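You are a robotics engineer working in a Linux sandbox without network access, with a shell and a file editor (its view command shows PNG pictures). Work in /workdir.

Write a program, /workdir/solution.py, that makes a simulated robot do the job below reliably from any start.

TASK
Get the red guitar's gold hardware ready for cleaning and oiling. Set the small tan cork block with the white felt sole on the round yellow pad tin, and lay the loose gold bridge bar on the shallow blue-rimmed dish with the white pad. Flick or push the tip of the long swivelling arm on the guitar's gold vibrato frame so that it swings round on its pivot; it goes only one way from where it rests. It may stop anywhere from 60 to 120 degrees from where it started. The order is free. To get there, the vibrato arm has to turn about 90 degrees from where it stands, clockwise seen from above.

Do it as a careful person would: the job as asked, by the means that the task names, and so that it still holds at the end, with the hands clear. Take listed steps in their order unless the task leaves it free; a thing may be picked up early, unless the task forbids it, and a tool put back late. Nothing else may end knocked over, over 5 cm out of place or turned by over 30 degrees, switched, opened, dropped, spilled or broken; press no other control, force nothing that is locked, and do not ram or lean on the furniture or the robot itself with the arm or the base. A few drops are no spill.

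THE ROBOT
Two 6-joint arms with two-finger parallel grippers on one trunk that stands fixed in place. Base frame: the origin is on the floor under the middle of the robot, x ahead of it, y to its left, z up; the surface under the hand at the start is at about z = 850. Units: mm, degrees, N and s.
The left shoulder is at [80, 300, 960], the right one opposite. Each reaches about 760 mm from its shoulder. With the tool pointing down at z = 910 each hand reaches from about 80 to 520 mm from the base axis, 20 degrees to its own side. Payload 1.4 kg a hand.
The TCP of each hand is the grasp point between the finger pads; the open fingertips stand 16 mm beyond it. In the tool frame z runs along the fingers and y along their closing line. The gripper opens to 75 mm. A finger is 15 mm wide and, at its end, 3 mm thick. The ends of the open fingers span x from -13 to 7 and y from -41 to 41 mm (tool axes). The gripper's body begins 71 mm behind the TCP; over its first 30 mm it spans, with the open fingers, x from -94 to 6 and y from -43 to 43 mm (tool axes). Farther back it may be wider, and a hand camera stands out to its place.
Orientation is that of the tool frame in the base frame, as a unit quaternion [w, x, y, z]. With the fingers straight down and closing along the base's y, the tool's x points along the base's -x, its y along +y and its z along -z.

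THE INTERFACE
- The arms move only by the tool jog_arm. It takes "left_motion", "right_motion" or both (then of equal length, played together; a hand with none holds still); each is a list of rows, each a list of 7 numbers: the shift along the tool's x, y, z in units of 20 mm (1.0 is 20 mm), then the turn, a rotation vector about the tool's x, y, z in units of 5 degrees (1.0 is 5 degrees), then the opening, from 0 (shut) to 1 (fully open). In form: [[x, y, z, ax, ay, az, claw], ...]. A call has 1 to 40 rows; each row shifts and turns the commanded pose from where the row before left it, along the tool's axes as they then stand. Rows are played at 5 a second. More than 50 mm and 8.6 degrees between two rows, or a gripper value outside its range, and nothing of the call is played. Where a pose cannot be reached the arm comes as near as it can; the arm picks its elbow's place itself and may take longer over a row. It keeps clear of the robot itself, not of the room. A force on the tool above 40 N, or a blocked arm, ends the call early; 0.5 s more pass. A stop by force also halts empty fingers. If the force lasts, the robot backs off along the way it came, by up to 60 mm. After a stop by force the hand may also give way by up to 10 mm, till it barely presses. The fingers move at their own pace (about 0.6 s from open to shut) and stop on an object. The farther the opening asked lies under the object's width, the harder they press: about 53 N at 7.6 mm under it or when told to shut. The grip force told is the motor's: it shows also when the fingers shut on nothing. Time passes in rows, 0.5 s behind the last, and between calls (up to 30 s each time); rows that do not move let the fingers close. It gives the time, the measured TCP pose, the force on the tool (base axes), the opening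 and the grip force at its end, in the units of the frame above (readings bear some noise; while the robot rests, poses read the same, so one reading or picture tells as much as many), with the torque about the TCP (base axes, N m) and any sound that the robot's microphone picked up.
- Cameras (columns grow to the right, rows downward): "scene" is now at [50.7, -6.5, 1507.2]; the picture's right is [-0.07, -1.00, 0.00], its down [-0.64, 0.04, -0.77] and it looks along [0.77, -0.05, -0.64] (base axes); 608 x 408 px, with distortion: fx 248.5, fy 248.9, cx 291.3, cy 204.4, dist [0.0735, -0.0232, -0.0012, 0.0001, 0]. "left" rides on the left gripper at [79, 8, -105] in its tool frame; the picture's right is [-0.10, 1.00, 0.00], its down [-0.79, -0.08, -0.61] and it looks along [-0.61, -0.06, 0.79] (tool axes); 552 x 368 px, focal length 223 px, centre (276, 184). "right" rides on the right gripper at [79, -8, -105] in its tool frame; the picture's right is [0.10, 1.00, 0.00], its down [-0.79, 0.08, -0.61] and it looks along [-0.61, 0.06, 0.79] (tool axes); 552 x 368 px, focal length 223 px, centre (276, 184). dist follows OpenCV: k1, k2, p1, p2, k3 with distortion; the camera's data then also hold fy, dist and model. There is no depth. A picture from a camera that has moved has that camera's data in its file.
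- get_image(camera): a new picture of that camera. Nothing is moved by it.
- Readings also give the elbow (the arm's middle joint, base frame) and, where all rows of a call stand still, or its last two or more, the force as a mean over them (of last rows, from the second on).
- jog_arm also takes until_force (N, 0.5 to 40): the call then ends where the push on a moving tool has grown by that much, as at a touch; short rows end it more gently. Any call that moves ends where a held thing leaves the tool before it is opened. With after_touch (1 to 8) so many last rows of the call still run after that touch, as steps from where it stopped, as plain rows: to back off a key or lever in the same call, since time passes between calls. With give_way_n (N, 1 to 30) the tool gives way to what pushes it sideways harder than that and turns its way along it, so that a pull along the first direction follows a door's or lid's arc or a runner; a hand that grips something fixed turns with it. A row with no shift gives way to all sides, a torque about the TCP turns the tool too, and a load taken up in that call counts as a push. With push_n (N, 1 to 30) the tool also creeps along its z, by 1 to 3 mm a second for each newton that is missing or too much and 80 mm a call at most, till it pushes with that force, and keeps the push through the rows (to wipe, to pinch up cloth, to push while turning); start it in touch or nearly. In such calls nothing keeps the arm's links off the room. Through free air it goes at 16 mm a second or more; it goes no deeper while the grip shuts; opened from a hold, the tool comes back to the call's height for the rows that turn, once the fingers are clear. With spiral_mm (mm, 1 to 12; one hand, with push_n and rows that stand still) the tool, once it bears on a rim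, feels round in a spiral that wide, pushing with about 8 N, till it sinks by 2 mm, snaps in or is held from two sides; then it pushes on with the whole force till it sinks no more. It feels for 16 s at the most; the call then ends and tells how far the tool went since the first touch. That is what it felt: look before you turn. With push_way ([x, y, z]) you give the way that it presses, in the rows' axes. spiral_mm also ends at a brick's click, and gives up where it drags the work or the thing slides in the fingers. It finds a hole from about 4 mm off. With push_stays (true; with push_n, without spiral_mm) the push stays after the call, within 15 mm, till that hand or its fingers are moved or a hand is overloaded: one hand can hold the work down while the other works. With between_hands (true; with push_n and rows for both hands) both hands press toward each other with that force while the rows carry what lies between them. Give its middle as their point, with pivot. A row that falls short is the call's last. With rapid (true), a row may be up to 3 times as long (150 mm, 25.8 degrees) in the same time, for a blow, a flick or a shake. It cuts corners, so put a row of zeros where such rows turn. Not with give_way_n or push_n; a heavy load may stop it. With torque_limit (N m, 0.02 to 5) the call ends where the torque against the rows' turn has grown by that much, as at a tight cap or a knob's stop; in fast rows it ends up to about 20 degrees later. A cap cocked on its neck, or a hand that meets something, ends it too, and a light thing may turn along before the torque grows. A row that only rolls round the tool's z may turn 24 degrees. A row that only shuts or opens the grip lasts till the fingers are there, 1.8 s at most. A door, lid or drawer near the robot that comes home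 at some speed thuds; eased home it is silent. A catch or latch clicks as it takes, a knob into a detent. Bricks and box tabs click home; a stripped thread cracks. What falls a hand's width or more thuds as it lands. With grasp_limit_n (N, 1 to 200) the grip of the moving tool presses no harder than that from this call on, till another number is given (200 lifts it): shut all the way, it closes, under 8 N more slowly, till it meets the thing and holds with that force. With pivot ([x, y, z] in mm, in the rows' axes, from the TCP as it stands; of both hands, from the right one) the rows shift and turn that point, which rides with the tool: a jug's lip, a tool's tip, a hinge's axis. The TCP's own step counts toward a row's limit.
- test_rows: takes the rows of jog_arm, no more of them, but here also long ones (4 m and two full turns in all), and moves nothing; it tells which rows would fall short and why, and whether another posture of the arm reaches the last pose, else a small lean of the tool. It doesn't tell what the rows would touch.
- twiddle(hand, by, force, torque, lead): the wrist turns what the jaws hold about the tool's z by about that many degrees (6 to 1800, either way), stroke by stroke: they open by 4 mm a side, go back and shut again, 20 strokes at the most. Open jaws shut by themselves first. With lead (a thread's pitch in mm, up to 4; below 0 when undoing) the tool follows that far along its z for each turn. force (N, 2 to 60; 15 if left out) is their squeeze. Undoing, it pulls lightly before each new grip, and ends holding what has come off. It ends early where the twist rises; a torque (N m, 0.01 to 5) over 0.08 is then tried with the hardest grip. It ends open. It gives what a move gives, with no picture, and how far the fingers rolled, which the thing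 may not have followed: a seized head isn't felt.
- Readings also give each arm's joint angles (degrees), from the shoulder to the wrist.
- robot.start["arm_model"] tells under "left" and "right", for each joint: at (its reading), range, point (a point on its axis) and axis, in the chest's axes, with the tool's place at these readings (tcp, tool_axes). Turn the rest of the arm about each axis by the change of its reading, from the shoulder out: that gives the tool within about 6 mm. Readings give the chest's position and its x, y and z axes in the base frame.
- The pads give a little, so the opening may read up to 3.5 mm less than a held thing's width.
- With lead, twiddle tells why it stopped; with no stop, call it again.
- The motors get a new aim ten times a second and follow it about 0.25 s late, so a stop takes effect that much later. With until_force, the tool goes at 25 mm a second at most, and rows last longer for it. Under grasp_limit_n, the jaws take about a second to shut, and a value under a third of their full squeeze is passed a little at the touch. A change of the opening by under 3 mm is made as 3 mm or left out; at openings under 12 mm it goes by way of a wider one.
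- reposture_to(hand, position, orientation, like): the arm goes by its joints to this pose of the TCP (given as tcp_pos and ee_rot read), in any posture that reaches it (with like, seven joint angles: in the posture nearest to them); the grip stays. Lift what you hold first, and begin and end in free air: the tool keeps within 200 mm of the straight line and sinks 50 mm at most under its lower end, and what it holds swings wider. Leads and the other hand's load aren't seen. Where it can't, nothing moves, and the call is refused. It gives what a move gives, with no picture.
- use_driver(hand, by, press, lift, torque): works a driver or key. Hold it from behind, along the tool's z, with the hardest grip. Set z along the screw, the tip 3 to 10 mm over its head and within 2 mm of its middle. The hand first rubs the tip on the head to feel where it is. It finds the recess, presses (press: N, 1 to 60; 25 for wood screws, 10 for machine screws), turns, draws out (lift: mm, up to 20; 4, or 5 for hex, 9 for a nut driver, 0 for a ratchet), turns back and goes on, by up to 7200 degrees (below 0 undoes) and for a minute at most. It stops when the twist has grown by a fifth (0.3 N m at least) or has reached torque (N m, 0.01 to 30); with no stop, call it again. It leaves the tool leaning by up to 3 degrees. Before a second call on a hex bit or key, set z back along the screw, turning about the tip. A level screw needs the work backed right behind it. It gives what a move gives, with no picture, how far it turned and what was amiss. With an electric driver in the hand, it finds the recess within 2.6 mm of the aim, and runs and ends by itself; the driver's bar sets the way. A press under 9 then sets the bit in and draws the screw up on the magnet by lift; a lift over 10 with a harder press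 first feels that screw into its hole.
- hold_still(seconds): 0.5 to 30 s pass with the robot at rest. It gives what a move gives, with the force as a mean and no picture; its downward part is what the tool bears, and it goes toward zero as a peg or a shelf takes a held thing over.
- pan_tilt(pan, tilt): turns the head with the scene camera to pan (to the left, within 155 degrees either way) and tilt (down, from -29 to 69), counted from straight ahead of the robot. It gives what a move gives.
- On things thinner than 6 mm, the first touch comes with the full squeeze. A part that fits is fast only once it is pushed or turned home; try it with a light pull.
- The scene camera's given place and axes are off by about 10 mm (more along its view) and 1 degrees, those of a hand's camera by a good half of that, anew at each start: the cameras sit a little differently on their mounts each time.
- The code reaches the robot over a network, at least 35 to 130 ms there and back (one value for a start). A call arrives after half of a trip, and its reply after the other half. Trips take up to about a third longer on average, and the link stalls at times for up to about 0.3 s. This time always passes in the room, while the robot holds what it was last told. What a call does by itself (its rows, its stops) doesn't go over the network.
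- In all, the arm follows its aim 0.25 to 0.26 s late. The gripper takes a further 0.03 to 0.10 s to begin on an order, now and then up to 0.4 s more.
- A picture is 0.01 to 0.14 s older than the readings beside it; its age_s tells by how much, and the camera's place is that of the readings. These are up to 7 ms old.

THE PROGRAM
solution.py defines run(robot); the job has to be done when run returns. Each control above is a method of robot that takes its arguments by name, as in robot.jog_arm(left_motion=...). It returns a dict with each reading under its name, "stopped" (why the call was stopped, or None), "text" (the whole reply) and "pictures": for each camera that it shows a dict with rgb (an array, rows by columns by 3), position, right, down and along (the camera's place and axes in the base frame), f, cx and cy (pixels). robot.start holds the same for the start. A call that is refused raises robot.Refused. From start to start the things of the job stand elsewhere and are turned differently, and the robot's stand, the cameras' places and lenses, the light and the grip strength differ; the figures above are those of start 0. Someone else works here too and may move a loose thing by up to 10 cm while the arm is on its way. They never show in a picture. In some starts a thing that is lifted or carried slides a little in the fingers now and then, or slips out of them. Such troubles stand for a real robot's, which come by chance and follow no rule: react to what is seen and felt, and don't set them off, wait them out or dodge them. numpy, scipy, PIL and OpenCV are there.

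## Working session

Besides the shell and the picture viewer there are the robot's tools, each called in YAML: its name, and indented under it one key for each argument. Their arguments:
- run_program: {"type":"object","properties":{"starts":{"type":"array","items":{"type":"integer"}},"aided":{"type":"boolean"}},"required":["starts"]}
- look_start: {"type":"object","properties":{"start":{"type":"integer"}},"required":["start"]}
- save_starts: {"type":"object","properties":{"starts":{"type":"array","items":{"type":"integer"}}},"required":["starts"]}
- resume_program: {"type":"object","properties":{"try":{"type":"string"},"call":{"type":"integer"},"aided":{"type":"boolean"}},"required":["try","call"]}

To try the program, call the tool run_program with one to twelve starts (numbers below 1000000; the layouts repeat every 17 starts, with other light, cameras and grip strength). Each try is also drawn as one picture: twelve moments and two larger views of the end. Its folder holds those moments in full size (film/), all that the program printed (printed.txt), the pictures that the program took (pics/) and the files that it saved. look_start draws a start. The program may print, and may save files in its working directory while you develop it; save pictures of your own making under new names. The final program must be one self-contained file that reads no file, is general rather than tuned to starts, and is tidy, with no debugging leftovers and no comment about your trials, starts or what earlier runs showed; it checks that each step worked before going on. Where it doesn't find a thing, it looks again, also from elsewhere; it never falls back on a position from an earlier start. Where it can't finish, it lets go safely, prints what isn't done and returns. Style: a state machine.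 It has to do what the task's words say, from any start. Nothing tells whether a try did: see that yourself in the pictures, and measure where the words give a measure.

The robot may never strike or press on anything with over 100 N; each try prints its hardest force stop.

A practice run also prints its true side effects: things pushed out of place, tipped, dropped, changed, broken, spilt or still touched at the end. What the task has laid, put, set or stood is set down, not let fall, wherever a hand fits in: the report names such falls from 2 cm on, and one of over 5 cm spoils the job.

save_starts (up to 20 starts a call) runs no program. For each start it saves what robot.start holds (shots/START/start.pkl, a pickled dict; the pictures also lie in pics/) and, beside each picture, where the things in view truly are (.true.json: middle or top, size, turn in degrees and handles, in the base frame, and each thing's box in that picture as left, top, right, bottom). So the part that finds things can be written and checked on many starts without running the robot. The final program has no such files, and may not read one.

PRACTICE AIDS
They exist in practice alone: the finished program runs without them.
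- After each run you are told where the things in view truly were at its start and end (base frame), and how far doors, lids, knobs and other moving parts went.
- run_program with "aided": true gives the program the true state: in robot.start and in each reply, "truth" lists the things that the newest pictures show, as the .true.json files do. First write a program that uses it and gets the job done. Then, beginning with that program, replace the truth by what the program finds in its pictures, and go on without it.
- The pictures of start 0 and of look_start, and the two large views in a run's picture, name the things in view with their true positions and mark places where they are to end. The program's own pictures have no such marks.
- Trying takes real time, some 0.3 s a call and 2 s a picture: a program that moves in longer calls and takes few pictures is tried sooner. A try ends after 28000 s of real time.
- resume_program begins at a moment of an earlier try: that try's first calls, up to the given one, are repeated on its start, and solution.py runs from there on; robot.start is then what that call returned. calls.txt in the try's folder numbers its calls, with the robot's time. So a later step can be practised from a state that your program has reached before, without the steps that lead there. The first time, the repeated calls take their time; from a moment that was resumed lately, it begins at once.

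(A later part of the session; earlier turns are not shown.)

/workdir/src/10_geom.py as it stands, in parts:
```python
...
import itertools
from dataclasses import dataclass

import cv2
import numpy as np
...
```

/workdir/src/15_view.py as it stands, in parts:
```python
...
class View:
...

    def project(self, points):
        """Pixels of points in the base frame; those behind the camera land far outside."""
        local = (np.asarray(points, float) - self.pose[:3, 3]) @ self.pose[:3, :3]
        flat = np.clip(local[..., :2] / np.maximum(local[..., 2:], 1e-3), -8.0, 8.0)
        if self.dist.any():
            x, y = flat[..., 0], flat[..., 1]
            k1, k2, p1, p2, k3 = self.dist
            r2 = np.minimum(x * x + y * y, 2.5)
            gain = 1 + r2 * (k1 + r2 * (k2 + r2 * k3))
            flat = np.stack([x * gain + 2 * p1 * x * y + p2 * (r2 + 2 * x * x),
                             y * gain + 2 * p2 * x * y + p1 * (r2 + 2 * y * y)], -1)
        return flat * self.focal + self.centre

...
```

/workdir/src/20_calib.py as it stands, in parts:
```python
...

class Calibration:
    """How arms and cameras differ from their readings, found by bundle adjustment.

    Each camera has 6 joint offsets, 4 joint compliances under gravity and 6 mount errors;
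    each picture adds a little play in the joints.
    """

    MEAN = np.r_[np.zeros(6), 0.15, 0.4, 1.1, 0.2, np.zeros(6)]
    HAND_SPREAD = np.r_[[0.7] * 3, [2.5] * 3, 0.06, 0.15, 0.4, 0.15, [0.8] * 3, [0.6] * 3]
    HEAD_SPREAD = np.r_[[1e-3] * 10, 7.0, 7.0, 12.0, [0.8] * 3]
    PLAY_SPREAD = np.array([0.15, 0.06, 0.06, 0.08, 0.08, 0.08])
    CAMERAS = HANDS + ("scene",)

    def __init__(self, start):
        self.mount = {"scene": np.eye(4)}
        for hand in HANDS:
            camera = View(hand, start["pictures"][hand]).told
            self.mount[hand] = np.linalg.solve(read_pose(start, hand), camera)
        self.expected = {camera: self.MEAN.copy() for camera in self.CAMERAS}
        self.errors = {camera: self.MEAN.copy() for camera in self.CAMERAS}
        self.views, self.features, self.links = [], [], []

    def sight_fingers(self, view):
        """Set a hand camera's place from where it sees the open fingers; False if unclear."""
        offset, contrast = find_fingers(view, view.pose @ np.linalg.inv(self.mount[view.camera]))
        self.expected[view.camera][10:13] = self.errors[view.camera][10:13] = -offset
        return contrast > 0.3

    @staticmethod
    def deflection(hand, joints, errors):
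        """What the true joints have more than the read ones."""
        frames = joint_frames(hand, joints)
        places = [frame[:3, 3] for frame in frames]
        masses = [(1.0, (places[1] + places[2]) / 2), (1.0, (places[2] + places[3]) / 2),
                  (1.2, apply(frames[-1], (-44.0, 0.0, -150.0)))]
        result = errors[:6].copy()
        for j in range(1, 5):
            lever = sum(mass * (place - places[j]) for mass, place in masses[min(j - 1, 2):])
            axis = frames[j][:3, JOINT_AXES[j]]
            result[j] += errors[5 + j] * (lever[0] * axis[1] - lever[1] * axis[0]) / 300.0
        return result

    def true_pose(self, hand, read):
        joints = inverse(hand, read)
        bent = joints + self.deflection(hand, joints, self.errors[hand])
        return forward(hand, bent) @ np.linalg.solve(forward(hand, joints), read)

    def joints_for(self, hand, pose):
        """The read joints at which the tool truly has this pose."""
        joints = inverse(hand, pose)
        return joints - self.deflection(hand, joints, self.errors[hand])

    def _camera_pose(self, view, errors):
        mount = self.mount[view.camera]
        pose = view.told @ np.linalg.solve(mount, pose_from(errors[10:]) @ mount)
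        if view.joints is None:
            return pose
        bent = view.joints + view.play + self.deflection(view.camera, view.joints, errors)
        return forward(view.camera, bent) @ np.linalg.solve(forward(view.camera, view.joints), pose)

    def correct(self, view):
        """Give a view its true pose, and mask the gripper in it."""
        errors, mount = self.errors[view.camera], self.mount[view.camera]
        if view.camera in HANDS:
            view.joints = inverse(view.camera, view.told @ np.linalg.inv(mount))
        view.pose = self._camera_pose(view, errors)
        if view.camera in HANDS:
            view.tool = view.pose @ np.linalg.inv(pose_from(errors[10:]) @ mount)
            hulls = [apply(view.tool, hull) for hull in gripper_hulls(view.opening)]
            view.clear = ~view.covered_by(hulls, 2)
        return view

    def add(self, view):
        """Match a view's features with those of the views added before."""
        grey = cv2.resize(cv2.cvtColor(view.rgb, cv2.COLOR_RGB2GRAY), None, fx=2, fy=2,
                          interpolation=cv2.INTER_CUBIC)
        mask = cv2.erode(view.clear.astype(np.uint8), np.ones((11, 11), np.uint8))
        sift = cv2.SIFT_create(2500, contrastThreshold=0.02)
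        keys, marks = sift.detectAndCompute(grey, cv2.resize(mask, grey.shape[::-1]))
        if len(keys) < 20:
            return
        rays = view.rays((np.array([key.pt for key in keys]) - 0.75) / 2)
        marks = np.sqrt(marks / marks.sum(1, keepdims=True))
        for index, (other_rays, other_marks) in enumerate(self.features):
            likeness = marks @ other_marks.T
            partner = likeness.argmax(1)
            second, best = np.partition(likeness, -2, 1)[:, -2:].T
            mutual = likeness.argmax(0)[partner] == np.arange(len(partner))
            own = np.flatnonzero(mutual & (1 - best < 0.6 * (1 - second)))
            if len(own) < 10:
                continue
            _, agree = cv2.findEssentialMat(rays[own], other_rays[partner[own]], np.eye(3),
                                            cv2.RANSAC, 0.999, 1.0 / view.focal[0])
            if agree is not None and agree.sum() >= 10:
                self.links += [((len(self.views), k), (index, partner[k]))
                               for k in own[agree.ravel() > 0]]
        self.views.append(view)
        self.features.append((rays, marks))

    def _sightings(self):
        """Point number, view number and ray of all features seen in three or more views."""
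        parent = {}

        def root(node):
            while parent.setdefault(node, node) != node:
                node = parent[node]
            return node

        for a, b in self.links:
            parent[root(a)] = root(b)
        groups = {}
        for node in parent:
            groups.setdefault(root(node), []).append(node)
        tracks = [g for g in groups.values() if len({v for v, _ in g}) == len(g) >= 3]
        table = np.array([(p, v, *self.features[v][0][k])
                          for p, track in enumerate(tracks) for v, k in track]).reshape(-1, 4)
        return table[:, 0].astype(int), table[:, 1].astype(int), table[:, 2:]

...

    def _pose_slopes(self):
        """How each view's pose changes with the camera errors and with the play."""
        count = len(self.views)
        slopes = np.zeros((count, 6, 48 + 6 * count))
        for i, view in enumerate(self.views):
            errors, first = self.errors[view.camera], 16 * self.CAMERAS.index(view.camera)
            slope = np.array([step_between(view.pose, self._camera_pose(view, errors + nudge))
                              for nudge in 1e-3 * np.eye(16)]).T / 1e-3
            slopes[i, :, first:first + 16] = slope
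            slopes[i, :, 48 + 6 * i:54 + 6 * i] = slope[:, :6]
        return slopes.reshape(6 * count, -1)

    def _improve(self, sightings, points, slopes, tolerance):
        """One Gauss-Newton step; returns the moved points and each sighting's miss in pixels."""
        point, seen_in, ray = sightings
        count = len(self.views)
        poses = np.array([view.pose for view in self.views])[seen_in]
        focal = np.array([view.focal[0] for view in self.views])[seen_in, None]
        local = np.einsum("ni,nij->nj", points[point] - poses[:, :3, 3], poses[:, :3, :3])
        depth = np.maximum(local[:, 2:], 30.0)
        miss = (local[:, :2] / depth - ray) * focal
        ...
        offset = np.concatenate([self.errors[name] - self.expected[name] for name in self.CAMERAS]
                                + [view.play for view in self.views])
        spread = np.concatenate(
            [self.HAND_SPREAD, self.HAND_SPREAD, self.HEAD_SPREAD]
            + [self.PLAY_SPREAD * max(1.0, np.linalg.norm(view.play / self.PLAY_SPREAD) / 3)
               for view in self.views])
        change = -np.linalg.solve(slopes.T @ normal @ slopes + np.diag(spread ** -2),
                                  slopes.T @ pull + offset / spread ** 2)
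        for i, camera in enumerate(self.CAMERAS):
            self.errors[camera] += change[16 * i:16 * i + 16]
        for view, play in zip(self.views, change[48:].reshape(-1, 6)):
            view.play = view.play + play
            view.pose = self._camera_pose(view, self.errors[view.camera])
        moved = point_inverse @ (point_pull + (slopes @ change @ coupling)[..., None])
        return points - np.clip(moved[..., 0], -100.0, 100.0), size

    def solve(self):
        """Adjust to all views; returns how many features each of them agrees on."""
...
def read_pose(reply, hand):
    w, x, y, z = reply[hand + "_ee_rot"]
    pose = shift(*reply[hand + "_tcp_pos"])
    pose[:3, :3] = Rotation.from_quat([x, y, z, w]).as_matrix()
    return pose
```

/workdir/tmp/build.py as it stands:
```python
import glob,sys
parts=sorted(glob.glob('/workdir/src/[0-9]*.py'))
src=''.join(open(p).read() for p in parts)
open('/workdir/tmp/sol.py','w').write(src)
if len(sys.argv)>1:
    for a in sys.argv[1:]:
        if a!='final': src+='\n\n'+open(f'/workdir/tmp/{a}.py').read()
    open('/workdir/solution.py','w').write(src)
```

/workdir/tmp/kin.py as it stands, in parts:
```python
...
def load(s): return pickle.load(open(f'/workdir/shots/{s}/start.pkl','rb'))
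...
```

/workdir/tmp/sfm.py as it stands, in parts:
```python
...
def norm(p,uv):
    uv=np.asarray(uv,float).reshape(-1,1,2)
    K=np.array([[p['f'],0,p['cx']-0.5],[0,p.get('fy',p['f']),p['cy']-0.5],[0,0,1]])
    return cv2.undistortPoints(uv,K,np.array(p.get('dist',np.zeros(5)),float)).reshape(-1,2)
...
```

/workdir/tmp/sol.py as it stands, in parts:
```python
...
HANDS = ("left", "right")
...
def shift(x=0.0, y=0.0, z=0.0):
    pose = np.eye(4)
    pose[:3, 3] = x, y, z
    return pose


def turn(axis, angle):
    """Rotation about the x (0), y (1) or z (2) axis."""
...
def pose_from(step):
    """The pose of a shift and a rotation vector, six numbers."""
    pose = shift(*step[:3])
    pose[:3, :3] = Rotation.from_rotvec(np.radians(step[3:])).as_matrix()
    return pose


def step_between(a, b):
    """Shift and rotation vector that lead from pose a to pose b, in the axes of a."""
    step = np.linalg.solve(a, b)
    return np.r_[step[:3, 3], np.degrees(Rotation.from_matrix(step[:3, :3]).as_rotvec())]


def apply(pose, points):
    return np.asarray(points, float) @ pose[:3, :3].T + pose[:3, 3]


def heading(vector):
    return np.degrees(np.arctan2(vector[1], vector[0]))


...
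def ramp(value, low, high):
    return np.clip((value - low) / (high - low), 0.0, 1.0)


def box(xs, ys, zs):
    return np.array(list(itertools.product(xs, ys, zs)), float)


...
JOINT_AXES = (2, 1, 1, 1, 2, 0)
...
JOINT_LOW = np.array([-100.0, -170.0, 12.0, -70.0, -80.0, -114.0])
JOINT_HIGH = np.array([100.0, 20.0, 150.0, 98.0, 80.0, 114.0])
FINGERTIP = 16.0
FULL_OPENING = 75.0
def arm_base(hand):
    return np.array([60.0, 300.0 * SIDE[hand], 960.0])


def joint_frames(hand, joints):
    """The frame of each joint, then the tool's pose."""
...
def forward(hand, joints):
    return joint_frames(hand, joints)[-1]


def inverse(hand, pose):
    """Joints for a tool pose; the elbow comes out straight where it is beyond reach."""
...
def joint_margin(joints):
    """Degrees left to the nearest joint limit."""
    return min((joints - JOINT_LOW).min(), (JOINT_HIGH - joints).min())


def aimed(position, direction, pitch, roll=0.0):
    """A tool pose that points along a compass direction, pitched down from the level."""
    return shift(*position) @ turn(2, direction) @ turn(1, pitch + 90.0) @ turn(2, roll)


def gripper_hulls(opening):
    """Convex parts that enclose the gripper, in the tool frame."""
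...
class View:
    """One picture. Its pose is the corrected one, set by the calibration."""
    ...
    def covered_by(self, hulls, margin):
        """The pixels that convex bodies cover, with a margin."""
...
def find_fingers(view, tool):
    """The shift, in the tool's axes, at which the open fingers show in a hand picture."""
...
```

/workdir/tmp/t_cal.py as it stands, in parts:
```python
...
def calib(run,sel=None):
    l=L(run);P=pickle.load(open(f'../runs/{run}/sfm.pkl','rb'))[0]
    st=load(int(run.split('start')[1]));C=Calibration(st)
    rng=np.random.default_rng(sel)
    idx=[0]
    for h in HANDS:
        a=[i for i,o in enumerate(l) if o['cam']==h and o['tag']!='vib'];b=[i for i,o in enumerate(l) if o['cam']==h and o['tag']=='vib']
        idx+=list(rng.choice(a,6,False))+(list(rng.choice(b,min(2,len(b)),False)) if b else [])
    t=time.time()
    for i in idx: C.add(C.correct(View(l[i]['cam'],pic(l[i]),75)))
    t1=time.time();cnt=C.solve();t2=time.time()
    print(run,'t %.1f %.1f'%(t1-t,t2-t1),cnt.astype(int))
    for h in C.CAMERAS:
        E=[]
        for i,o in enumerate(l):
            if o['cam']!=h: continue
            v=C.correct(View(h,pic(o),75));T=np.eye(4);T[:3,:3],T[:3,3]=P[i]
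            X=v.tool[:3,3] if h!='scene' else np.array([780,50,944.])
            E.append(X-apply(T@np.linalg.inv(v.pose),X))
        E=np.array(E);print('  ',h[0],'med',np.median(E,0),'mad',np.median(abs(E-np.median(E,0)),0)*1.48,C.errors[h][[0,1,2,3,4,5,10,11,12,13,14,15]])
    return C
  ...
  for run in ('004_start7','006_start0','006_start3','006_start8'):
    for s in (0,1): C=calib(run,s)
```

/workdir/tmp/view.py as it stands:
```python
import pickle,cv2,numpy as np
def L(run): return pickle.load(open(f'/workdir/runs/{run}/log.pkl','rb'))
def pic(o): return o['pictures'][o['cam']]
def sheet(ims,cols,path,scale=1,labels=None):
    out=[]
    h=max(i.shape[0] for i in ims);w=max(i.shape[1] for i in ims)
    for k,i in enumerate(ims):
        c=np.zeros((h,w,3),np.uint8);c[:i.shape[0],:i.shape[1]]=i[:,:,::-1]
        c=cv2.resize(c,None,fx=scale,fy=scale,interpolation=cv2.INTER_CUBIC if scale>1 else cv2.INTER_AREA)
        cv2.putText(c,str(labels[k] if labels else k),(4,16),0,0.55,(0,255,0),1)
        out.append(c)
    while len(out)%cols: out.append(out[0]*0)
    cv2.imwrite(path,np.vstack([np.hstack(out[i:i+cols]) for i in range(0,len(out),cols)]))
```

```bash
cd /workdir/src
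python3 - <<'E'
s=open('20_calib.py').read()
a=s.index('class Calibration');b=s.index('    def add(')
s=s[:a]+'''class Calibration:
    """How arms and cameras differ from their readings, found by bundle adjustment.

    The errors of each camera are six joint offsets, four joint compliances under gravity,
    the tool's shift in the home pose, and the mount's shift and turn. Each picture adds a
    little play in the joints.
    """

    OFFSETS, SAG, HOME, MOUNT = slice(0, 6), slice(6, 10), slice(10, 13), slice(13, 19)
    MEAN = np.r_[np.zeros(6), 0.15, 0.4, 1.1, 0.2, np.zeros(9)]
    HAND_SPREAD = np.r_[[0.6] * 3, [2.5] * 3, 0.06, 0.15, 0.3, 0.1, [2.5] * 3, [0.8] * 3, [0.5] * 3]
    HEAD_SPREAD = np.r_[[1.0] * 13, 7.0, 7.0, 12.0, [0.8] * 3]
    PLAY_SPREAD = np.array([0.15, 0.06, 0.06, 0.08, 0.08, 0.08])
    CAMERAS = HANDS + ("scene",)

    def __init__(self, start):
        self.mount, self.home = {"scene": np.eye(4)}, {}
        for hand in HANDS:
            tool = read_pose(start, hand)
            self.mount[hand] = np.linalg.solve(tool, View(hand, start["pictures"][hand]).told)
            self.home[hand] = inverse(hand, tool)
        self.expected = {camera: self.MEAN.copy() for camera in self.CAMERAS}
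        self.errors = {camera: self.MEAN.copy() for camera in self.CAMERAS}
        self.views, self.features, self.links = [], [], []

    def sight_fingers(self, view):
        """Set a hand camera's place from where it sees the open fingers; False if unclear."""
        offset, contrast = find_fingers(view, view.pose @ np.linalg.inv(self.mount[view.camera]))
        for errors in (self.expected, self.errors):
            errors[view.camera][self.MOUNT][:3] = -offset
        return contrast > 0.38

    def _deflected(self, hand, joints, errors, play=0.0):
        """The tool's pose by the read joints, and with their offsets, sag and play."""
        frames = joint_frames(hand, joints)
        places = [frame[:3, 3] for frame in frames]
        masses = [(1.0, (places[1] + places[2]) / 2), (1.0, (places[2] + places[3]) / 2),
                  (1.2, apply(frames[-1], (-44.0, 0.0, -150.0)))]
        bent = joints + errors[self.OFFSETS] + play
        for j, compliance in enumerate(errors[self.SAG], 1):
            lever = sum(mass * (place - places[j]) for mass, place in masses[min(j - 1, 2):])
            axis = frames[j][:3, JOINT_AXES[j]]
            bent[j] += compliance * (lever[0] * axis[1] - lever[1] * axis[0]) / 300.0
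        return frames[-1], forward(hand, bent)

    def _correction(self, hand, joints, errors, play=0.0):
        """What turns a read pose into the true one."""
        read_home, bent_home = self._deflected(hand, self.home[hand], errors)
        read, bent = self._deflected(hand, joints, errors, play)
        anchor = shift(*(read_home - bent_home)[:3, 3] + errors[self.HOME])
        return anchor @ bent @ np.linalg.inv(read)

    def true_of(self, hand, read):
        return self._correction(hand, inverse(hand, read), self.errors[hand]) @ read

    def reading_of(self, hand, pose):
        read = pose
        for _ in range(3):
            correction = self._correction(hand, inverse(hand, read), self.errors[hand])
            read = np.linalg.solve(correction, pose)
        return read

    def _camera_pose(self, view, errors):
        mount = self.mount[view.camera]
        pose = view.told @ np.linalg.solve(mount, pose_from(errors[self.MOUNT]) @ mount)
        if view.camera in HANDS:
            pose = self._correction(view.camera, view.joints, errors, view.play) @ pose
        return pose

    def correct(self, view):
        """Give a view its true pose, and mask the gripper in it."""
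        errors, mount = self.errors[view.camera], self.mount[view.camera]
        if view.camera in HANDS:
            view.joints = inverse(view.camera, view.told @ np.linalg.inv(mount))
        view.pose = self._camera_pose(view, errors)
        if view.camera in HANDS:
            view.tool = view.pose @ np.linalg.inv(pose_from(errors[self.MOUNT]) @ mount)
            hulls = [apply(view.tool, hull) for hull in gripper_hulls(view.opening)]
            view.clear = ~view.covered_by(hulls, 2)
        return view

'''+s[b:]
a=s.index('    def _pose_slopes');b=s.index('    def _improve')
s=s[:a]+'''    def _pose_slopes(self):
        """How each view's pose changes with the cameras' errors and with its play."""
        count, size = len(self.views), len(self.MEAN)
        by_errors = np.zeros((count, 6, len(self.CAMERAS), size))
        by_play = np.zeros((count, 6, count, 6))
        for i, view in enumerate(self.views):
            errors = self.errors[view.camera]
            by_errors[i, :, self.CAMERAS.index(view.camera)] = np.array(
                [step_between(view.pose, self._camera_pose(view, errors + nudge))
                 for nudge in 1e-3 * np.eye(size)]).T / 1e-3
            if view.camera in HANDS:
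                for j, frame in enumerate(joint_frames(view.camera, view.joints)[:6]):
                    axis = frame[:3, JOINT_AXES[j]]
                    swing = np.radians(np.cross(axis, (view.pose - frame)[:3, 3]))
                    by_play[i, :, i, j] = (np.array([swing, axis]) @ view.pose[:3, :3]).ravel()
        return np.c_[by_errors.reshape(6 * count, -1), by_play.reshape(6 * count, -1)]

'''+s[b:]
s=s.replace("""        for i, camera in enumerate(self.CAMERAS):
            self.errors[camera] += change[16 * i:16 * i + 16]
        for view, play in zip(self.views, change[48:].reshape(-1, 6)):
""","""        for camera, errors in zip(self.CAMERAS, np.split(change[:-6 * count], 3)):
            self.errors[camera] += errors
        for view, play in zip(self.views, np.split(change[-6 * count:], count)):
""")
s=s.replace("len(g) >= 3]","len(g) >= self.NMIN]").replace("    CAMERAS = HANDS","    NMIN = 3\n    CAMERAS = HANDS")
open('20_calib.py','w').write(s)
E
cd ../tmp; python3 build.py; python3 - <<'E'
s=open('t_cal.py').read()
s=s.replace("    t=time.time()\n","    t=time.time()\n    for h in HANDS: C.sight_fingers(C.correct(View(h,st['pictures'][h],75)))\n")
s=s.replace("[[0,1,2,3,4,5,10,11,12,13,14,15]]","[[0,1,2,3,4,5,10,11,12]]")
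s=s.replace("for s in (0,1): C=calib(run,s)","for s,n in ((0,3),(0,2),(1,2)): Calibration.NMIN=n;C=calib(run,s)")
open('t_cal.py','w').write(s)
E
python3 t_cal.py
```

```text
004_start7 t 7.6 1.0 [29  0 17 11 12  4  2 18 15  0 11 27  8 11 16 47 47]
   l med [-0.7  1.6 -3.7] mad [1.1 2.2 0.9] [-0.1 -0.4 -0.1  1.3 -0.2 -0.  -0.5  1.  -0.4]
   r med [ 1.4 -1.2 -2.3] mad [1.3 3.4 1.3] [-0.4 -0.2 -0.1  2.9 -0.1  0.3  0.3 -1.   0.7]
   s med [-6.3 -1.7  3.8] mad [0.5 0.1 0.5] [-0. -0. -0. -0. -0. -0. -0. -0. -0.]
004_start7 t 7.2 1.1 [ 87   0 103 102  44  33  33 220 222   0  40  58  40  42  47 174 195]
   l med [ 0.3  2.3 -3.6] mad [0.8 2.4 1. ] [-0.1 -0.4 -0.1  1.5 -0.2 -0.3  0.6  1.6 -0.1]
   r med [-1.6 -1.  -2.3] mad [0.9 3.6 1.4] [ 0.1 -0.1 -0.5  3.1 -0.1  0.5 -1.  -1.6  0.4]
   s med [-5.4  0.8  1. ] mad [0.5 0.1 0.5] [-0. -0. -0. -0. -0. -0. -0. -0. -0.]
004_start7 t 7.1 1.0 [ 63  71  49 126 101  25  26 162  44  26  41  56  84  77  33 108  48]
   l med [ 0.5  1.1 -2.9] mad [0.7 1.6 1. ] [-0.  -0.1 -0.3  1.6 -0.2 -0.2  0.2  0.8  1.2]
   r med [ 0.3 -0.5 -3.3] mad [1.1 3.3 1.5] [-0.1  0.1 -0.2  2.8 -0.2  0.5 -0.5 -0.9 -0.4]
   s med [-1.2 -0.7 -3.1] mad [0.5 0.1 0.5] [0. 0. 0. 0. 0. 0. 0. 0. 0.]
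006_start0 t 7.2 0.9 [23 34 22 31 52 60 16 54 51  0  6  6  7  9 18 46 47]
   l med [ 1.4  2.1 -3.8] mad [1.5 1.4 1.3] [ 0.1  0.1  0.1 -0.2  1.3 -0.8 -0.9  1.3  1. ]
   r med [ 0.9 -1.3 -3.9] mad [1.  1.2 0.8] [-0.2 -0.3  0.  -0.3  0.5 -3.   0.5 -0.7 -0.9]
   s med [-4.9 -1.2 -2.5] mad [0.3 0.3 1.2] [-0. -0. -0. -0. -0. -0. -0. -0. -0.]
006_start0 t 7.1 1.2 [ 51  97  92  85 157 136 100 421 428   9  44  62  80  32  38 201 202]
   l med [ 0.5  1.5 -4.8] mad [1.1 1.  1.1] [-0.1  0.   0.1 -0.1  1.5 -1.1 -1.3  1.   0.3]
   r med [ 0.7 -0.7 -4.6] mad [0.9 2.5 1.8] [-0.1 -0.1 -0.  -0.2  0.6 -3.   0.5 -0.8 -0.1]
   s med [-0.3  0.9 -6.9] mad [0.4 0.3 0.1] [-0. -0. -0. -0. -0. -0. -0. -0. -0.]
006_start0 t 8.8 1.1 [ 48 170  71  56 177  50 127  61  65  74  43  48 132  50 114  20  54]
   l med [-0.4  1.1 -4.7] mad [0.7 1.1 1.1] [-0.2 -0.4 -0.2  0.3  1.5 -1.4 -1.1  0.8 -0.5]
   r med [ 0.1 -1.2 -2.3] mad [0.5 0.8 1.1] [-0.1 -0.2  0.2 -0.5  1.  -3.2  0.5 -0.4  0.7]
   s med [-1.7 -0.2 -4.1] mad [0.5 0.5 0.2] [0. 0. 0. 0. 0. 0. 0. 0. 0.]
006_start3 t 7.5 0.9 [14 30 20 18 34 28 26 14 18 27 62 40 19 15 16 66 54]
   l med [ 1.9 -0.2 -3.6] mad [0.7 1.7 3.3] [ 0.3  0.1  0.2  3.5 -0.8  0.7 -0.1  1.   1.1]
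   r med [ 1.5 -2.  -5.6] mad [0.8 2.  2. ] [-0.2 -0.1  0.1 -1.7  0.3  1.4  0.  -0.6 -0.5]
   s med [-1.9 -0.3 -8.2] mad [0.1 0.5 1.8] [0. 0. 0. 0. 0. 0. 0. 0. 0.]
006_start3 t 7.6 1.2 [ 54  99  63  70  99 101  79  97 107 125 148 104  90  60  65 175 172]
   l med [ 1.3  0.2 -3.6] mad [0.6 1.6 3.6] [ 0.2  0.1 -0.2  3.9 -0.9  0.7 -0.1  1.6  0.9]
   r med [ 1.4 -2.6 -5.8] mad [1.  2.  1.9] [-0.2 -0.1 -0.  -1.6  0.4  1.4 -0.2 -0.9 -0.7]
   s med [-2.4 -1.9 -5.4] mad [0.4 0.1 1.4] [-0. -0. -0. -0. -0. -0. -0. -0. -0.]
006_start3 t 7.1 1.1 [ 69  75  59  60 117  81  82  16  34  21  46  42  66  78  67  82  63]
   l med [ 0.9 -0.4 -2.5] mad [0.9 1.4 1.8] [ 0.1 -0.2  0.2  3.6 -1.   0.5 -0.   1.2  1.4]
   r med [ 1.3 -1.5 -4.3] mad [1.  1.7 1.1] [-0.2 -0.4 -0.  -1.6  0.1  1.4 -0.2 -0.1 -0.8]
   s med [ 1.2 -1.3 -6.6] mad [1.3 0.6 1.2] [0. 0. 0. 0. 0. 0. 0. 0. 0.]
006_start8 t 7.1 0.9 [16  5 15 14 28 14  0  0 17 41 47  5 10 26 27 23  9]
   l med [-2.8  1.9 -2.7] mad [1.  1.4 1.2] [ 0.2 -0.4 -0.4 -3.3 -0.6 -3.3 -0.1  0.4 -0.8]
   r med [-4.7  0.2 -0.5] mad [1.2 2.3 0.8] [-0.3 -0.1  0.2  0.4  1.8  0.4 -0.4 -0.2 -0.2]
   s med [-2.3  2.  -4.3] mad [0.7 1.5 0.6] [-0. -0. -0. -0. -0. -0. -0. -0. -0.]
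006_start8 t 6.9 1.1 [ 48  65  74  58  85  56  16 138 142 110 104  54  56  85  92  80  38]
   l med [-2.7  2.6 -2.7] mad [0.8 1.3 0.9] [ 0.2 -0.2 -0.4 -3.4 -0.6 -3.1 -0.1  1.4 -0.8]
   r med [-4.3 -0.8 -0.7] mad [0.9 2.3 0.7] [-0.4 -0.2  0.3  0.3  1.7  0.5 -0.6 -0.8 -0.6]
   s med [-4.2  0.3 -1.1] mad [0.6 1.1 0.8] [-0. -0. -0. -0. -0. -0. -0. -0. -0.]
006_start8 t 6.6 1.1 [ 30  53  40  37 107  86  61 112  84   0 137  28 141  73 113  71  55]
   l med [-2.4  1.6 -3.9] mad [1.2 1.2 1.5] [ 0.3 -0.3 -0.3 -3.3 -0.8 -3.1 -0.2 -0.1 -0.9]
   r med [-3.1 -0.6 -0.6] mad [1.  1.9 1.4] [-0.6 -0.3 -0.1  1.1  1.8  0.3 -0.2  0.5  0.3]
   s med [  1.1   2.2 -11.1] mad [1.3 2.4 0.4] [0. 0. 0. 0. 0. 0. 0. 0. 0.]
```

```bash
cd /workdir/src; python3 - <<'E'
s=open('20_calib.py').read()
s=s.replace("len(g) >= self.NMIN]","len(g)]").replace("    NMIN = 3\n","").replace("of all features seen in three or more views","of each sighting of a matched feature")
open('20_calib.py','w').write(s)
E
cat > 30_arm.py <<'E'


# ---------------------------------------------------------------------------- arms

class Arm:
    """Moves one arm between true poses."""

    def __init__(self, robot, hand, calibration):
        self.robot, self.hand, self.calibration = robot, hand, calibration
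        self.reply = robot.start
        self.command = read_pose(robot.start, hand)
        self.opening = FULL_OPENING

    @property
    def pose(self):
        return self.calibration.true_of(self.hand, read_pose(self.reply, self.hand))

    @property
    def aim(self):
        """Where the tool would be if its joints had no friction."""
        return self.calibration.true_of(self.hand, self.command)

    @property
    def width(self):
        return self.reply[self.hand + "_gripper_width"]

    def margin(self, pose):
        """Degrees to the nearest joint limit, for the true joints and the read ones."""
        read = self.calibration.reading_of(self.hand, pose)
        return min(joint_margin(inverse(self.hand, either)) for either in (pose, read))

    def _play(self, commands, **options):
        """Play one row for each commanded pose; False if the arm was stopped on the way."""
        for first in range(0, len(commands), 40):
            poses = [self.command] + commands[first:first + 40]
            rows = [(step_between(a, b) / [20, 20, 20, 5, 5, 5]).tolist()
                    + [self.opening / FULL_OPENING] for a, b in zip(poses, poses[1:])]
            self.reply = self.robot.jog_arm(**{self.hand + "_motion": rows}, **options)
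            if self.reply["stopped"] or "out of reach" in self.reply["text"]:
                self.command = read_pose(self.reply, self.hand)
                return False
            self.command = poses[-1]
        return True

    def move(self, *poses, stride=40.0, **options):
        """Pass through poses by the joints, at most stride mm a row.

        A nearly straight elbow is moved slowly, as the hand would swing otherwise.
        """
        corners = [np.clip(inverse(self.hand, pose), JOINT_LOW, JOINT_HIGH)
                   for pose in (self.aim, *poses)]
        path = np.concatenate([np.linspace(a, b, 8, endpoint=False)
                               for a, b in zip(corners, corners[1:])] + [corners[-1:]])
        reads = [self.calibration.reading_of(self.hand, forward(self.hand, q)) for q in path]
        steps = np.array([step_between(a, b) for a, b in zip(reads, reads[1:])])
        elbow = np.minimum(path[:, 2], [inverse(self.hand, read)[2] for read in reads])
        rows = np.max([np.linalg.norm(steps[:, :3], axis=1) / stride,
                       np.linalg.norm(steps[:, 3:], axis=1) / 7.5,
                       np.abs(np.diff(elbow)) / np.maximum((elbow[1:] - 8.0) / 7.0, 1.0)], axis=0)
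        clock = np.r_[0.0, np.cumsum(rows + 1e-6)]
        ticks = np.linspace(0.0, clock[-1], int(np.ceil(clock[-1])) + 1)[1:]
        joints = np.array([np.interp(ticks, clock, column) for column in path.T]).T
        return self._play([self.calibration.reading_of(self.hand, forward(self.hand, q))
                           for q in joints], **options)

    def settle(self, pose, tolerance=1.5, tries=4):
        """Work off what friction leaves between the tool and a pose; returns the rest in mm."""
        for _ in range(tries):
            if np.abs((pose - self.pose)[:3, 3]).max() < tolerance:
                break
            aim = pose @ np.linalg.solve(self.pose, self.aim)
            if np.linalg.norm((aim - pose)[:3, 3]) > 25.0 or not self.move(aim, stride=10.0):
                break
        return np.linalg.norm((pose - self.pose)[:3, 3])

    def grip(self, opening, **options):
        """Open or shut the fingers and wait for them."""
        self.opening = opening
        return self._play([self.command] * 3, **options)

    def look(self):
        picture = self.robot.get_image(camera=self.hand)["pictures"][self.hand]
        return self.calibration.correct(View(self.hand, picture, self.width))
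E
cat > 40_things.py <<'E'


# ---------------------------------------------------------------------------- things

def disc(radius, *heights):
    angles = np.radians(np.arange(0, 360, 15))
    return np.array([(radius * np.cos(a), radius * np.sin(a), z) for z in heights for a in angles])


@dataclass(frozen=True, eq=False)
class Kind:
    """A thing's size and look. Its frame lies under its middle, x along its length."""
    name: str
    size: tuple
    parts: list
    pinch: float = 0.0      # height of the fingertips over its foot when it is gripped

    @property
    def round(self):
        return self.size[0] == self.size[1]

    @property
    def hull(self):
        length, width, height = self.size
        if self.round:
            return disc(length / 2, 0.0, height)
        return box((-length / 2, length / 2), (-width / 2, width / 2), (0.0, height))


BLOCK = Kind("cork block", (60.0, 36.0, 28.0), [(box((-30, 30), (-18, 18), (4, 28)), 60)], 9.0)
BAR = Kind("bridge bar", (84.0, 12.0, 14.0), [(box((-42, 42), (-6, 6), (0, 11)), 60)], 2.5)
TIN = Kind("pad tin", (63.0, 63.0, 11.5), [(disc(29.0, 10.5), 48)])
DISH = Kind("dish", (79.0, 79.0, 11.5), [(disc(39.5, 0.0, 11.5), 36), (disc(37.0, 11.0), -36)])
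PLACES = {BLOCK: TIN, BAR: DISH}
E
cat > 50_plan.py <<'E'


# ---------------------------------------------------------------------------- planning

HOVER, CARRY = 55.0, 30.0


def grips(kind):
    """Ways to hold a thing, as (awkwardness, tool pose in the thing's frame), best first."""
    found = []
    for flip, skew, tilt, lean in itertools.product((0, 180), (0, -8, 8), range(0, 41, 5),
                                                    (0, -6, 6, -12, 12)):
        tool = aimed((0, 0, 0), flip + skew, 90 - tilt) @ turn(0, lean)
        tips = apply(tool, box((-5, 7), (-kind.size[1] / 2, kind.size[1] / 2), (FINGERTIP,)))
        middle = apply(tool, (0.0, 0.0, FINGERTIP - (kind.size[2] - kind.pinch) / 2))
        found.append(((tilt / 25) ** 2 + (lean / 5) ** 2 + (skew / 8) ** 2,
                      shift(-middle[0], -middle[1], kind.pinch - tips[:, 2].min()) @ tool))
    return sorted(found, key=lambda entry: entry[0])


def strain(hand, *poses):
    """How near to its limits an arm is in these poses; infinite beyond them."""
    joints = [inverse(hand, pose) for pose in poses]
    if min(joint_margin(q) for q in joints) < 6.0 or min(q[2] for q in joints) < 25.0:
        return np.inf
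    return (max(0.0, 50.0 - min(q[2] for q in joints)) / 20.0) ** 2
E
cd ../tmp; python3 build.py; cat > t_plan.py <<'E'
from sol import *
import json,time
np.set_printoptions(precision=1,suppress=True,linewidth=170)
N={'felt polishing block':BLOCK,'oil pad tin':TIN,'gold guitar bridge':BAR,'alcohol pad dish':DISH}
def truth(s):
    out={}
    for c in ('scene','left','right'):
        t=json.load(open(f'/workdir/shots/{s}/pics/000_{c}.true.json'))
        for x in (t if isinstance(t,list) else t['things']):
            if x['name'] in N: out[N[x['name']]]=shift(*x['centre'][:2],850)@turn(2,x['yaw'])
    return out
if __name__=='__main__':
  for s in range(17):
    T=truth(s);line=f'{s:2d}'
    for k in PLACES:
        if k not in T or PLACES[k] not in T: line+=' ?';continue
        line+=f' | {T[k][:2,3]} {heading(T[k][:2,0]):4.0f}>{T[PLACES[k]][:2,3]}'
        for h in HANDS:
            best=(np.inf,None)
            for c,g in grips(k):
                if c>best[0]: break
                a=strain(h,T[k]@g,shift(z=CARRY)@T[k]@g)
                if a==np.inf: continue
                P=T[PLACES[k]][:3,3];d=heading(P-arm_base(h))
                b=min(strain(h,shift(*P)@shift(z=CARRY)@turn(2,d+y)@g) for y in range(0,360,30))
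                if c+a+b<best[0]: best=(c+a+b,g)
            line+=f' {h[0]} {best[0]:.1f}'+('' if best[1] is None else '(%.0f,%.0f)'%(np.degrees(np.arcsin(abs(best[1][0,2]))),np.degrees(np.arcsin(best[1][2,1]))))
    print(line)
E
python3 t_plan.py
```

```text
 0 | [494. -92.]   25>[ 479. -271.] l inf r 0.5(15,0) | [462. -25.]   20>[476. 188.] l 1.8(30,0) r inf
 1 | [421. -51.]  -72>[ 501. -198.] l inf r 0.0(0,0) | [508.   7.]  -17>[447. 292.] l 1.2(25,0) r inf
 2 | [ 454. -133.]   45>[ 531. -282.] l inf r 0.4(15,0) | [463. -35.]  -37>[453. 232.] l 1.0(25,0) r inf
 3 | [467.  17.]   53>[507. -78.] l 4.3(35,-5) r 1.0(25,0) | [528. 151.]   -5>[411. 177.] l 0.6(15,0) r inf
 4 | [446. -44.]  104>[ 521. -170.] l inf r 0.5(15,0) | [469. 180.]  -77>[522. 290.] l 0.1(0,0) r inf
 5 | [ 531. -282.]  121>[ 381. -215.] l inf r 0.5(15,0) | [498.  28.] -170>[377. 145.] l 1.1(25,0) r 1.6(30,0)
 6 | [ 524. -245.] -139>[ 463. -385.] l inf r 0.4(15,0) | [435.  26.] -121>[473. 212.] l 0.1(0,0) r inf
 7 | [ 410. -169.] -109>[ 526. -173.] l inf r 0.5(15,0) | [541. -16.] -121>[443. 230.] l inf r inf
 8 | [555. -63.]   56>[388. -67.] l inf r 1.8(30,0) | [416. 175.] -178>[438. 312.] l 0.0(0,0) r inf
 9 | [534.  19.]  166>[ 393. -129.] l 1.6(30,0) r 3.6(40,0) | [480. 315.]   89>[401. 241.] l 0.0(0,0) r inf
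10 | [ 469. -177.]  114>[ 412. -376.] l inf r 0.0(0,0) | [503.  19.]  -39>[502. 186.] l 1.0(25,0) r inf
11 | [ 510. -154.]   50>[ 427. -270.] l inf r 0.4(15,0) | [537.  20.]  126>[457. 222.] l 1.7(30,0) r inf
12 | [462. -35.]  125>[ 533. -170.] l inf r 1.7(0,-6) | [467. 133.] -130>[443. 284.] l 0.0(0,0) r inf
13 | [ 425. -122.] -171>[ 526. -259.] l inf r 0.4(15,0) | [462.  -8.]  167>[459. 144.] l 0.8(20,0) r 2.6(40,0)
14 | [425. -29.]   17>[ 510. -151.] l inf r 0.4(15,0) | [519. 146.]  154>[361. 236.] l 0.4(15,0) r inf
15 | [540. 106.]   92>[458. -89.] l 2.6(35,0) r inf | [432. 303.] -131>[445. 413.] l 0.0(0,0) r inf
16 | [496. -88.]   -9>[ 461. -291.] l inf r 0.6(15,0) | [422. 109.]  -39>[495. 333.] l 0.0(0,0) r inf
```

```bash
cd /workdir/src
python3 - <<'E'
s=open('15_view.py').read()
s=s.replace('''    def project(self''','''    @cached_property
    def tints(self):
        """Log red over green, log green over blue and log brightness, against the plain grey."""
        levels = np.log(cv2.GaussianBlur(self.rgb.astype(np.float32), (0, 0), 0.6) + 10.0)
        tints = np.dstack([-np.diff(levels, axis=2), levels[..., 1]])
        plain = (self.clear & (np.abs(tints[..., :2]).max(2) < 0.3)
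                 & (self.rgb.min(2) > 60) & (self.rgb.max(2) < 250))
        grey = np.median(tints[plain], axis=0) if plain.any() else np.float32([0.0, 0.0, 5.0])
        return np.moveaxis(tints - grey, 2, 0)

    def score(self, look):
        """How much each pixel has a look, from 0 to 1; NaN where it is hidden."""
        return np.where(self.clear, look(*self.tints), np.nan).astype(np.float32)

    def project(self''',1)
open('15_view.py','w').write(s)
s=open('10_geom.py').read()
s=s.replace("from dataclasses import dataclass\n","from dataclasses import dataclass\nfrom functools import cached_property\n")
open('10_geom.py','w').write(s)
E
cd ../tmp; python3 build.py; cat > data.py <<'E'
from t_cal import *
from t_plan import N,truth
NAMES={k.name:k for k in N.values()}
def old_views():
    "views with true poses and true things"
    out=[]
    for run in ('004_start7','006_start0','006_start3','006_start8'):
        l=L(run);P,cnt=pickle.load(open(f'../runs/{run}/sfm.pkl','rb'))[:2];st=load(int(run.split('start')[1]));C=Calibration(st)
        for h in HANDS: C.sight_fingers(C.correct(View(h,st['pictures'][h],75)))
        for i,o in enumerate(l):
            if o['tag']=='vib' or cnt[i]<30: continue
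            v=C.correct(View(o['cam'],pic(o),75));T=np.eye(4);T[:3,:3],T[:3,3]=P[i];v.pose=T;v.id=f'{run[9:]}:{i}'
            v.truth={N[x['name']]:shift(*x['centre'][:2],850)@turn(2,x['yaw']) for x in o['truth'] if x['name'] in N}
            v.raw=o['truth'];out.append(v)
    return out
E
cat > t2.py <<'E'
from data import *
import matplotlib;matplotlib.use('Agg');import matplotlib.pyplot as plt
V=old_views();fig,ax=plt.subplots(2,3,figsize=(16,10));ax=ax.ravel()
for j,(k,hull) in enumerate(((BLOCK,box((-27,27),(-15,15),(8,26))),(BAR,box((-38,38),(-4,4),(3,10))),(TIN,disc(24,10)),(DISH,None),('knob',None),('table',None))):
    A=[]
    for v in V:
        if k=='table': m=v.covered_by([box((350,590),(-300,350),(850,))],1)&~v.covered_by([apply(T,kk.hull) for kk,T in v.truth.items()]+[disc(15,-8,8)+x['centre'] for x in v.raw if 'knob' in x['name']],6)
        elif k=='knob': m=v.covered_by([disc(7,-4,4)+x['centre'] for x in v.raw if 'knob' in x['name']],1)
        elif k not in v.truth: continue
        elif k is DISH: m=v.covered_by([apply(v.truth[k],disc(38.5,1,11))],1)&~v.covered_by([apply(v.truth[k],disc(37,11))],1)
        else: m=v.covered_by([apply(v.truth[k],hull)],1)
        m&=v.clear
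        if m.sum()>10: p=v.tints[:,m].T;A.append(p[np.random.randint(len(p),size=60)])
    A=np.vstack(A);ax[j].scatter(A[:,0],A[:,1],c=A[:,2],s=3,vmin=-1.5,vmax=.6,cmap='jet');ax[j].set_xlim(-.8,1);ax[j].set_ylim(-.8,1.6);ax[j].grid();ax[j].set_title(getattr(k,'name',k))
plt.tight_layout();plt.savefig('a.png',dpi=80)
E
python3 t2.py
```

```text
Traceback (most recent call last):
  File "/workdir/tmp/t2.py", line 2, in <module>
    import matplotlib;matplotlib.use('Agg');import matplotlib.pyplot as plt
    ^^^^^^^^^^^^^^^^^
ModuleNotFoundError: No module named 'matplotlib'
```

View /workdir/tmp/a.png

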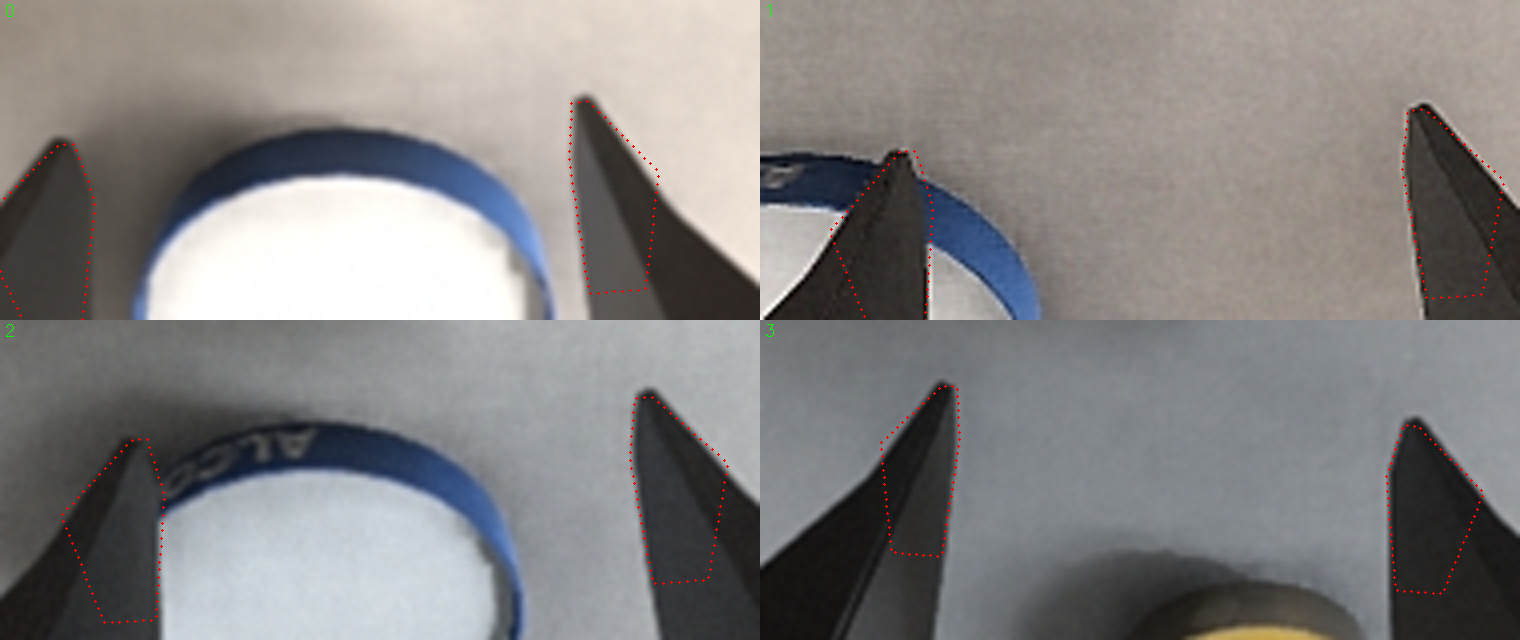

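```bash
cd /workdir/tmp; cat >> data.py <<'E'
def scatter(A,title):
    im=np.full((480,360,3),255,np.uint8);f=lambda a,b:(int((a+.8)*200),int((1.6-b)*200))
    for g in np.arange(-.8,1.61,.2):
        c=(0,0,0) if abs(g)<.01 else (215,215,215);cv2.line(im,f(g,-1),f(g,2),c);cv2.line(im,f(-1,g),f(2,g),c)
    col=cv2.applyColorMap((ramp(A[:,2],-1.5,.6)*255).astype(np.uint8)[:,None],cv2.COLORMAP_JET)[:,0,::-1]
    for a,c in zip(A,col): cv2.circle(im,f(a[0],a[1]),1,c.tolist(),-1)
    return im
E
sed -i '/^import matplotlib/d; s/;fig,ax=.*$/;ims=[]/; s/A=np.vstack(A);ax.*/ims.append(scatter(np.vstack(A),k))/; s/^plt.tight.*/sheet(ims,3,"a.png",1,"block bar tin dish knob table".split())/' t2.py; python3 t2.py && echo ok
```

```text
ok
```

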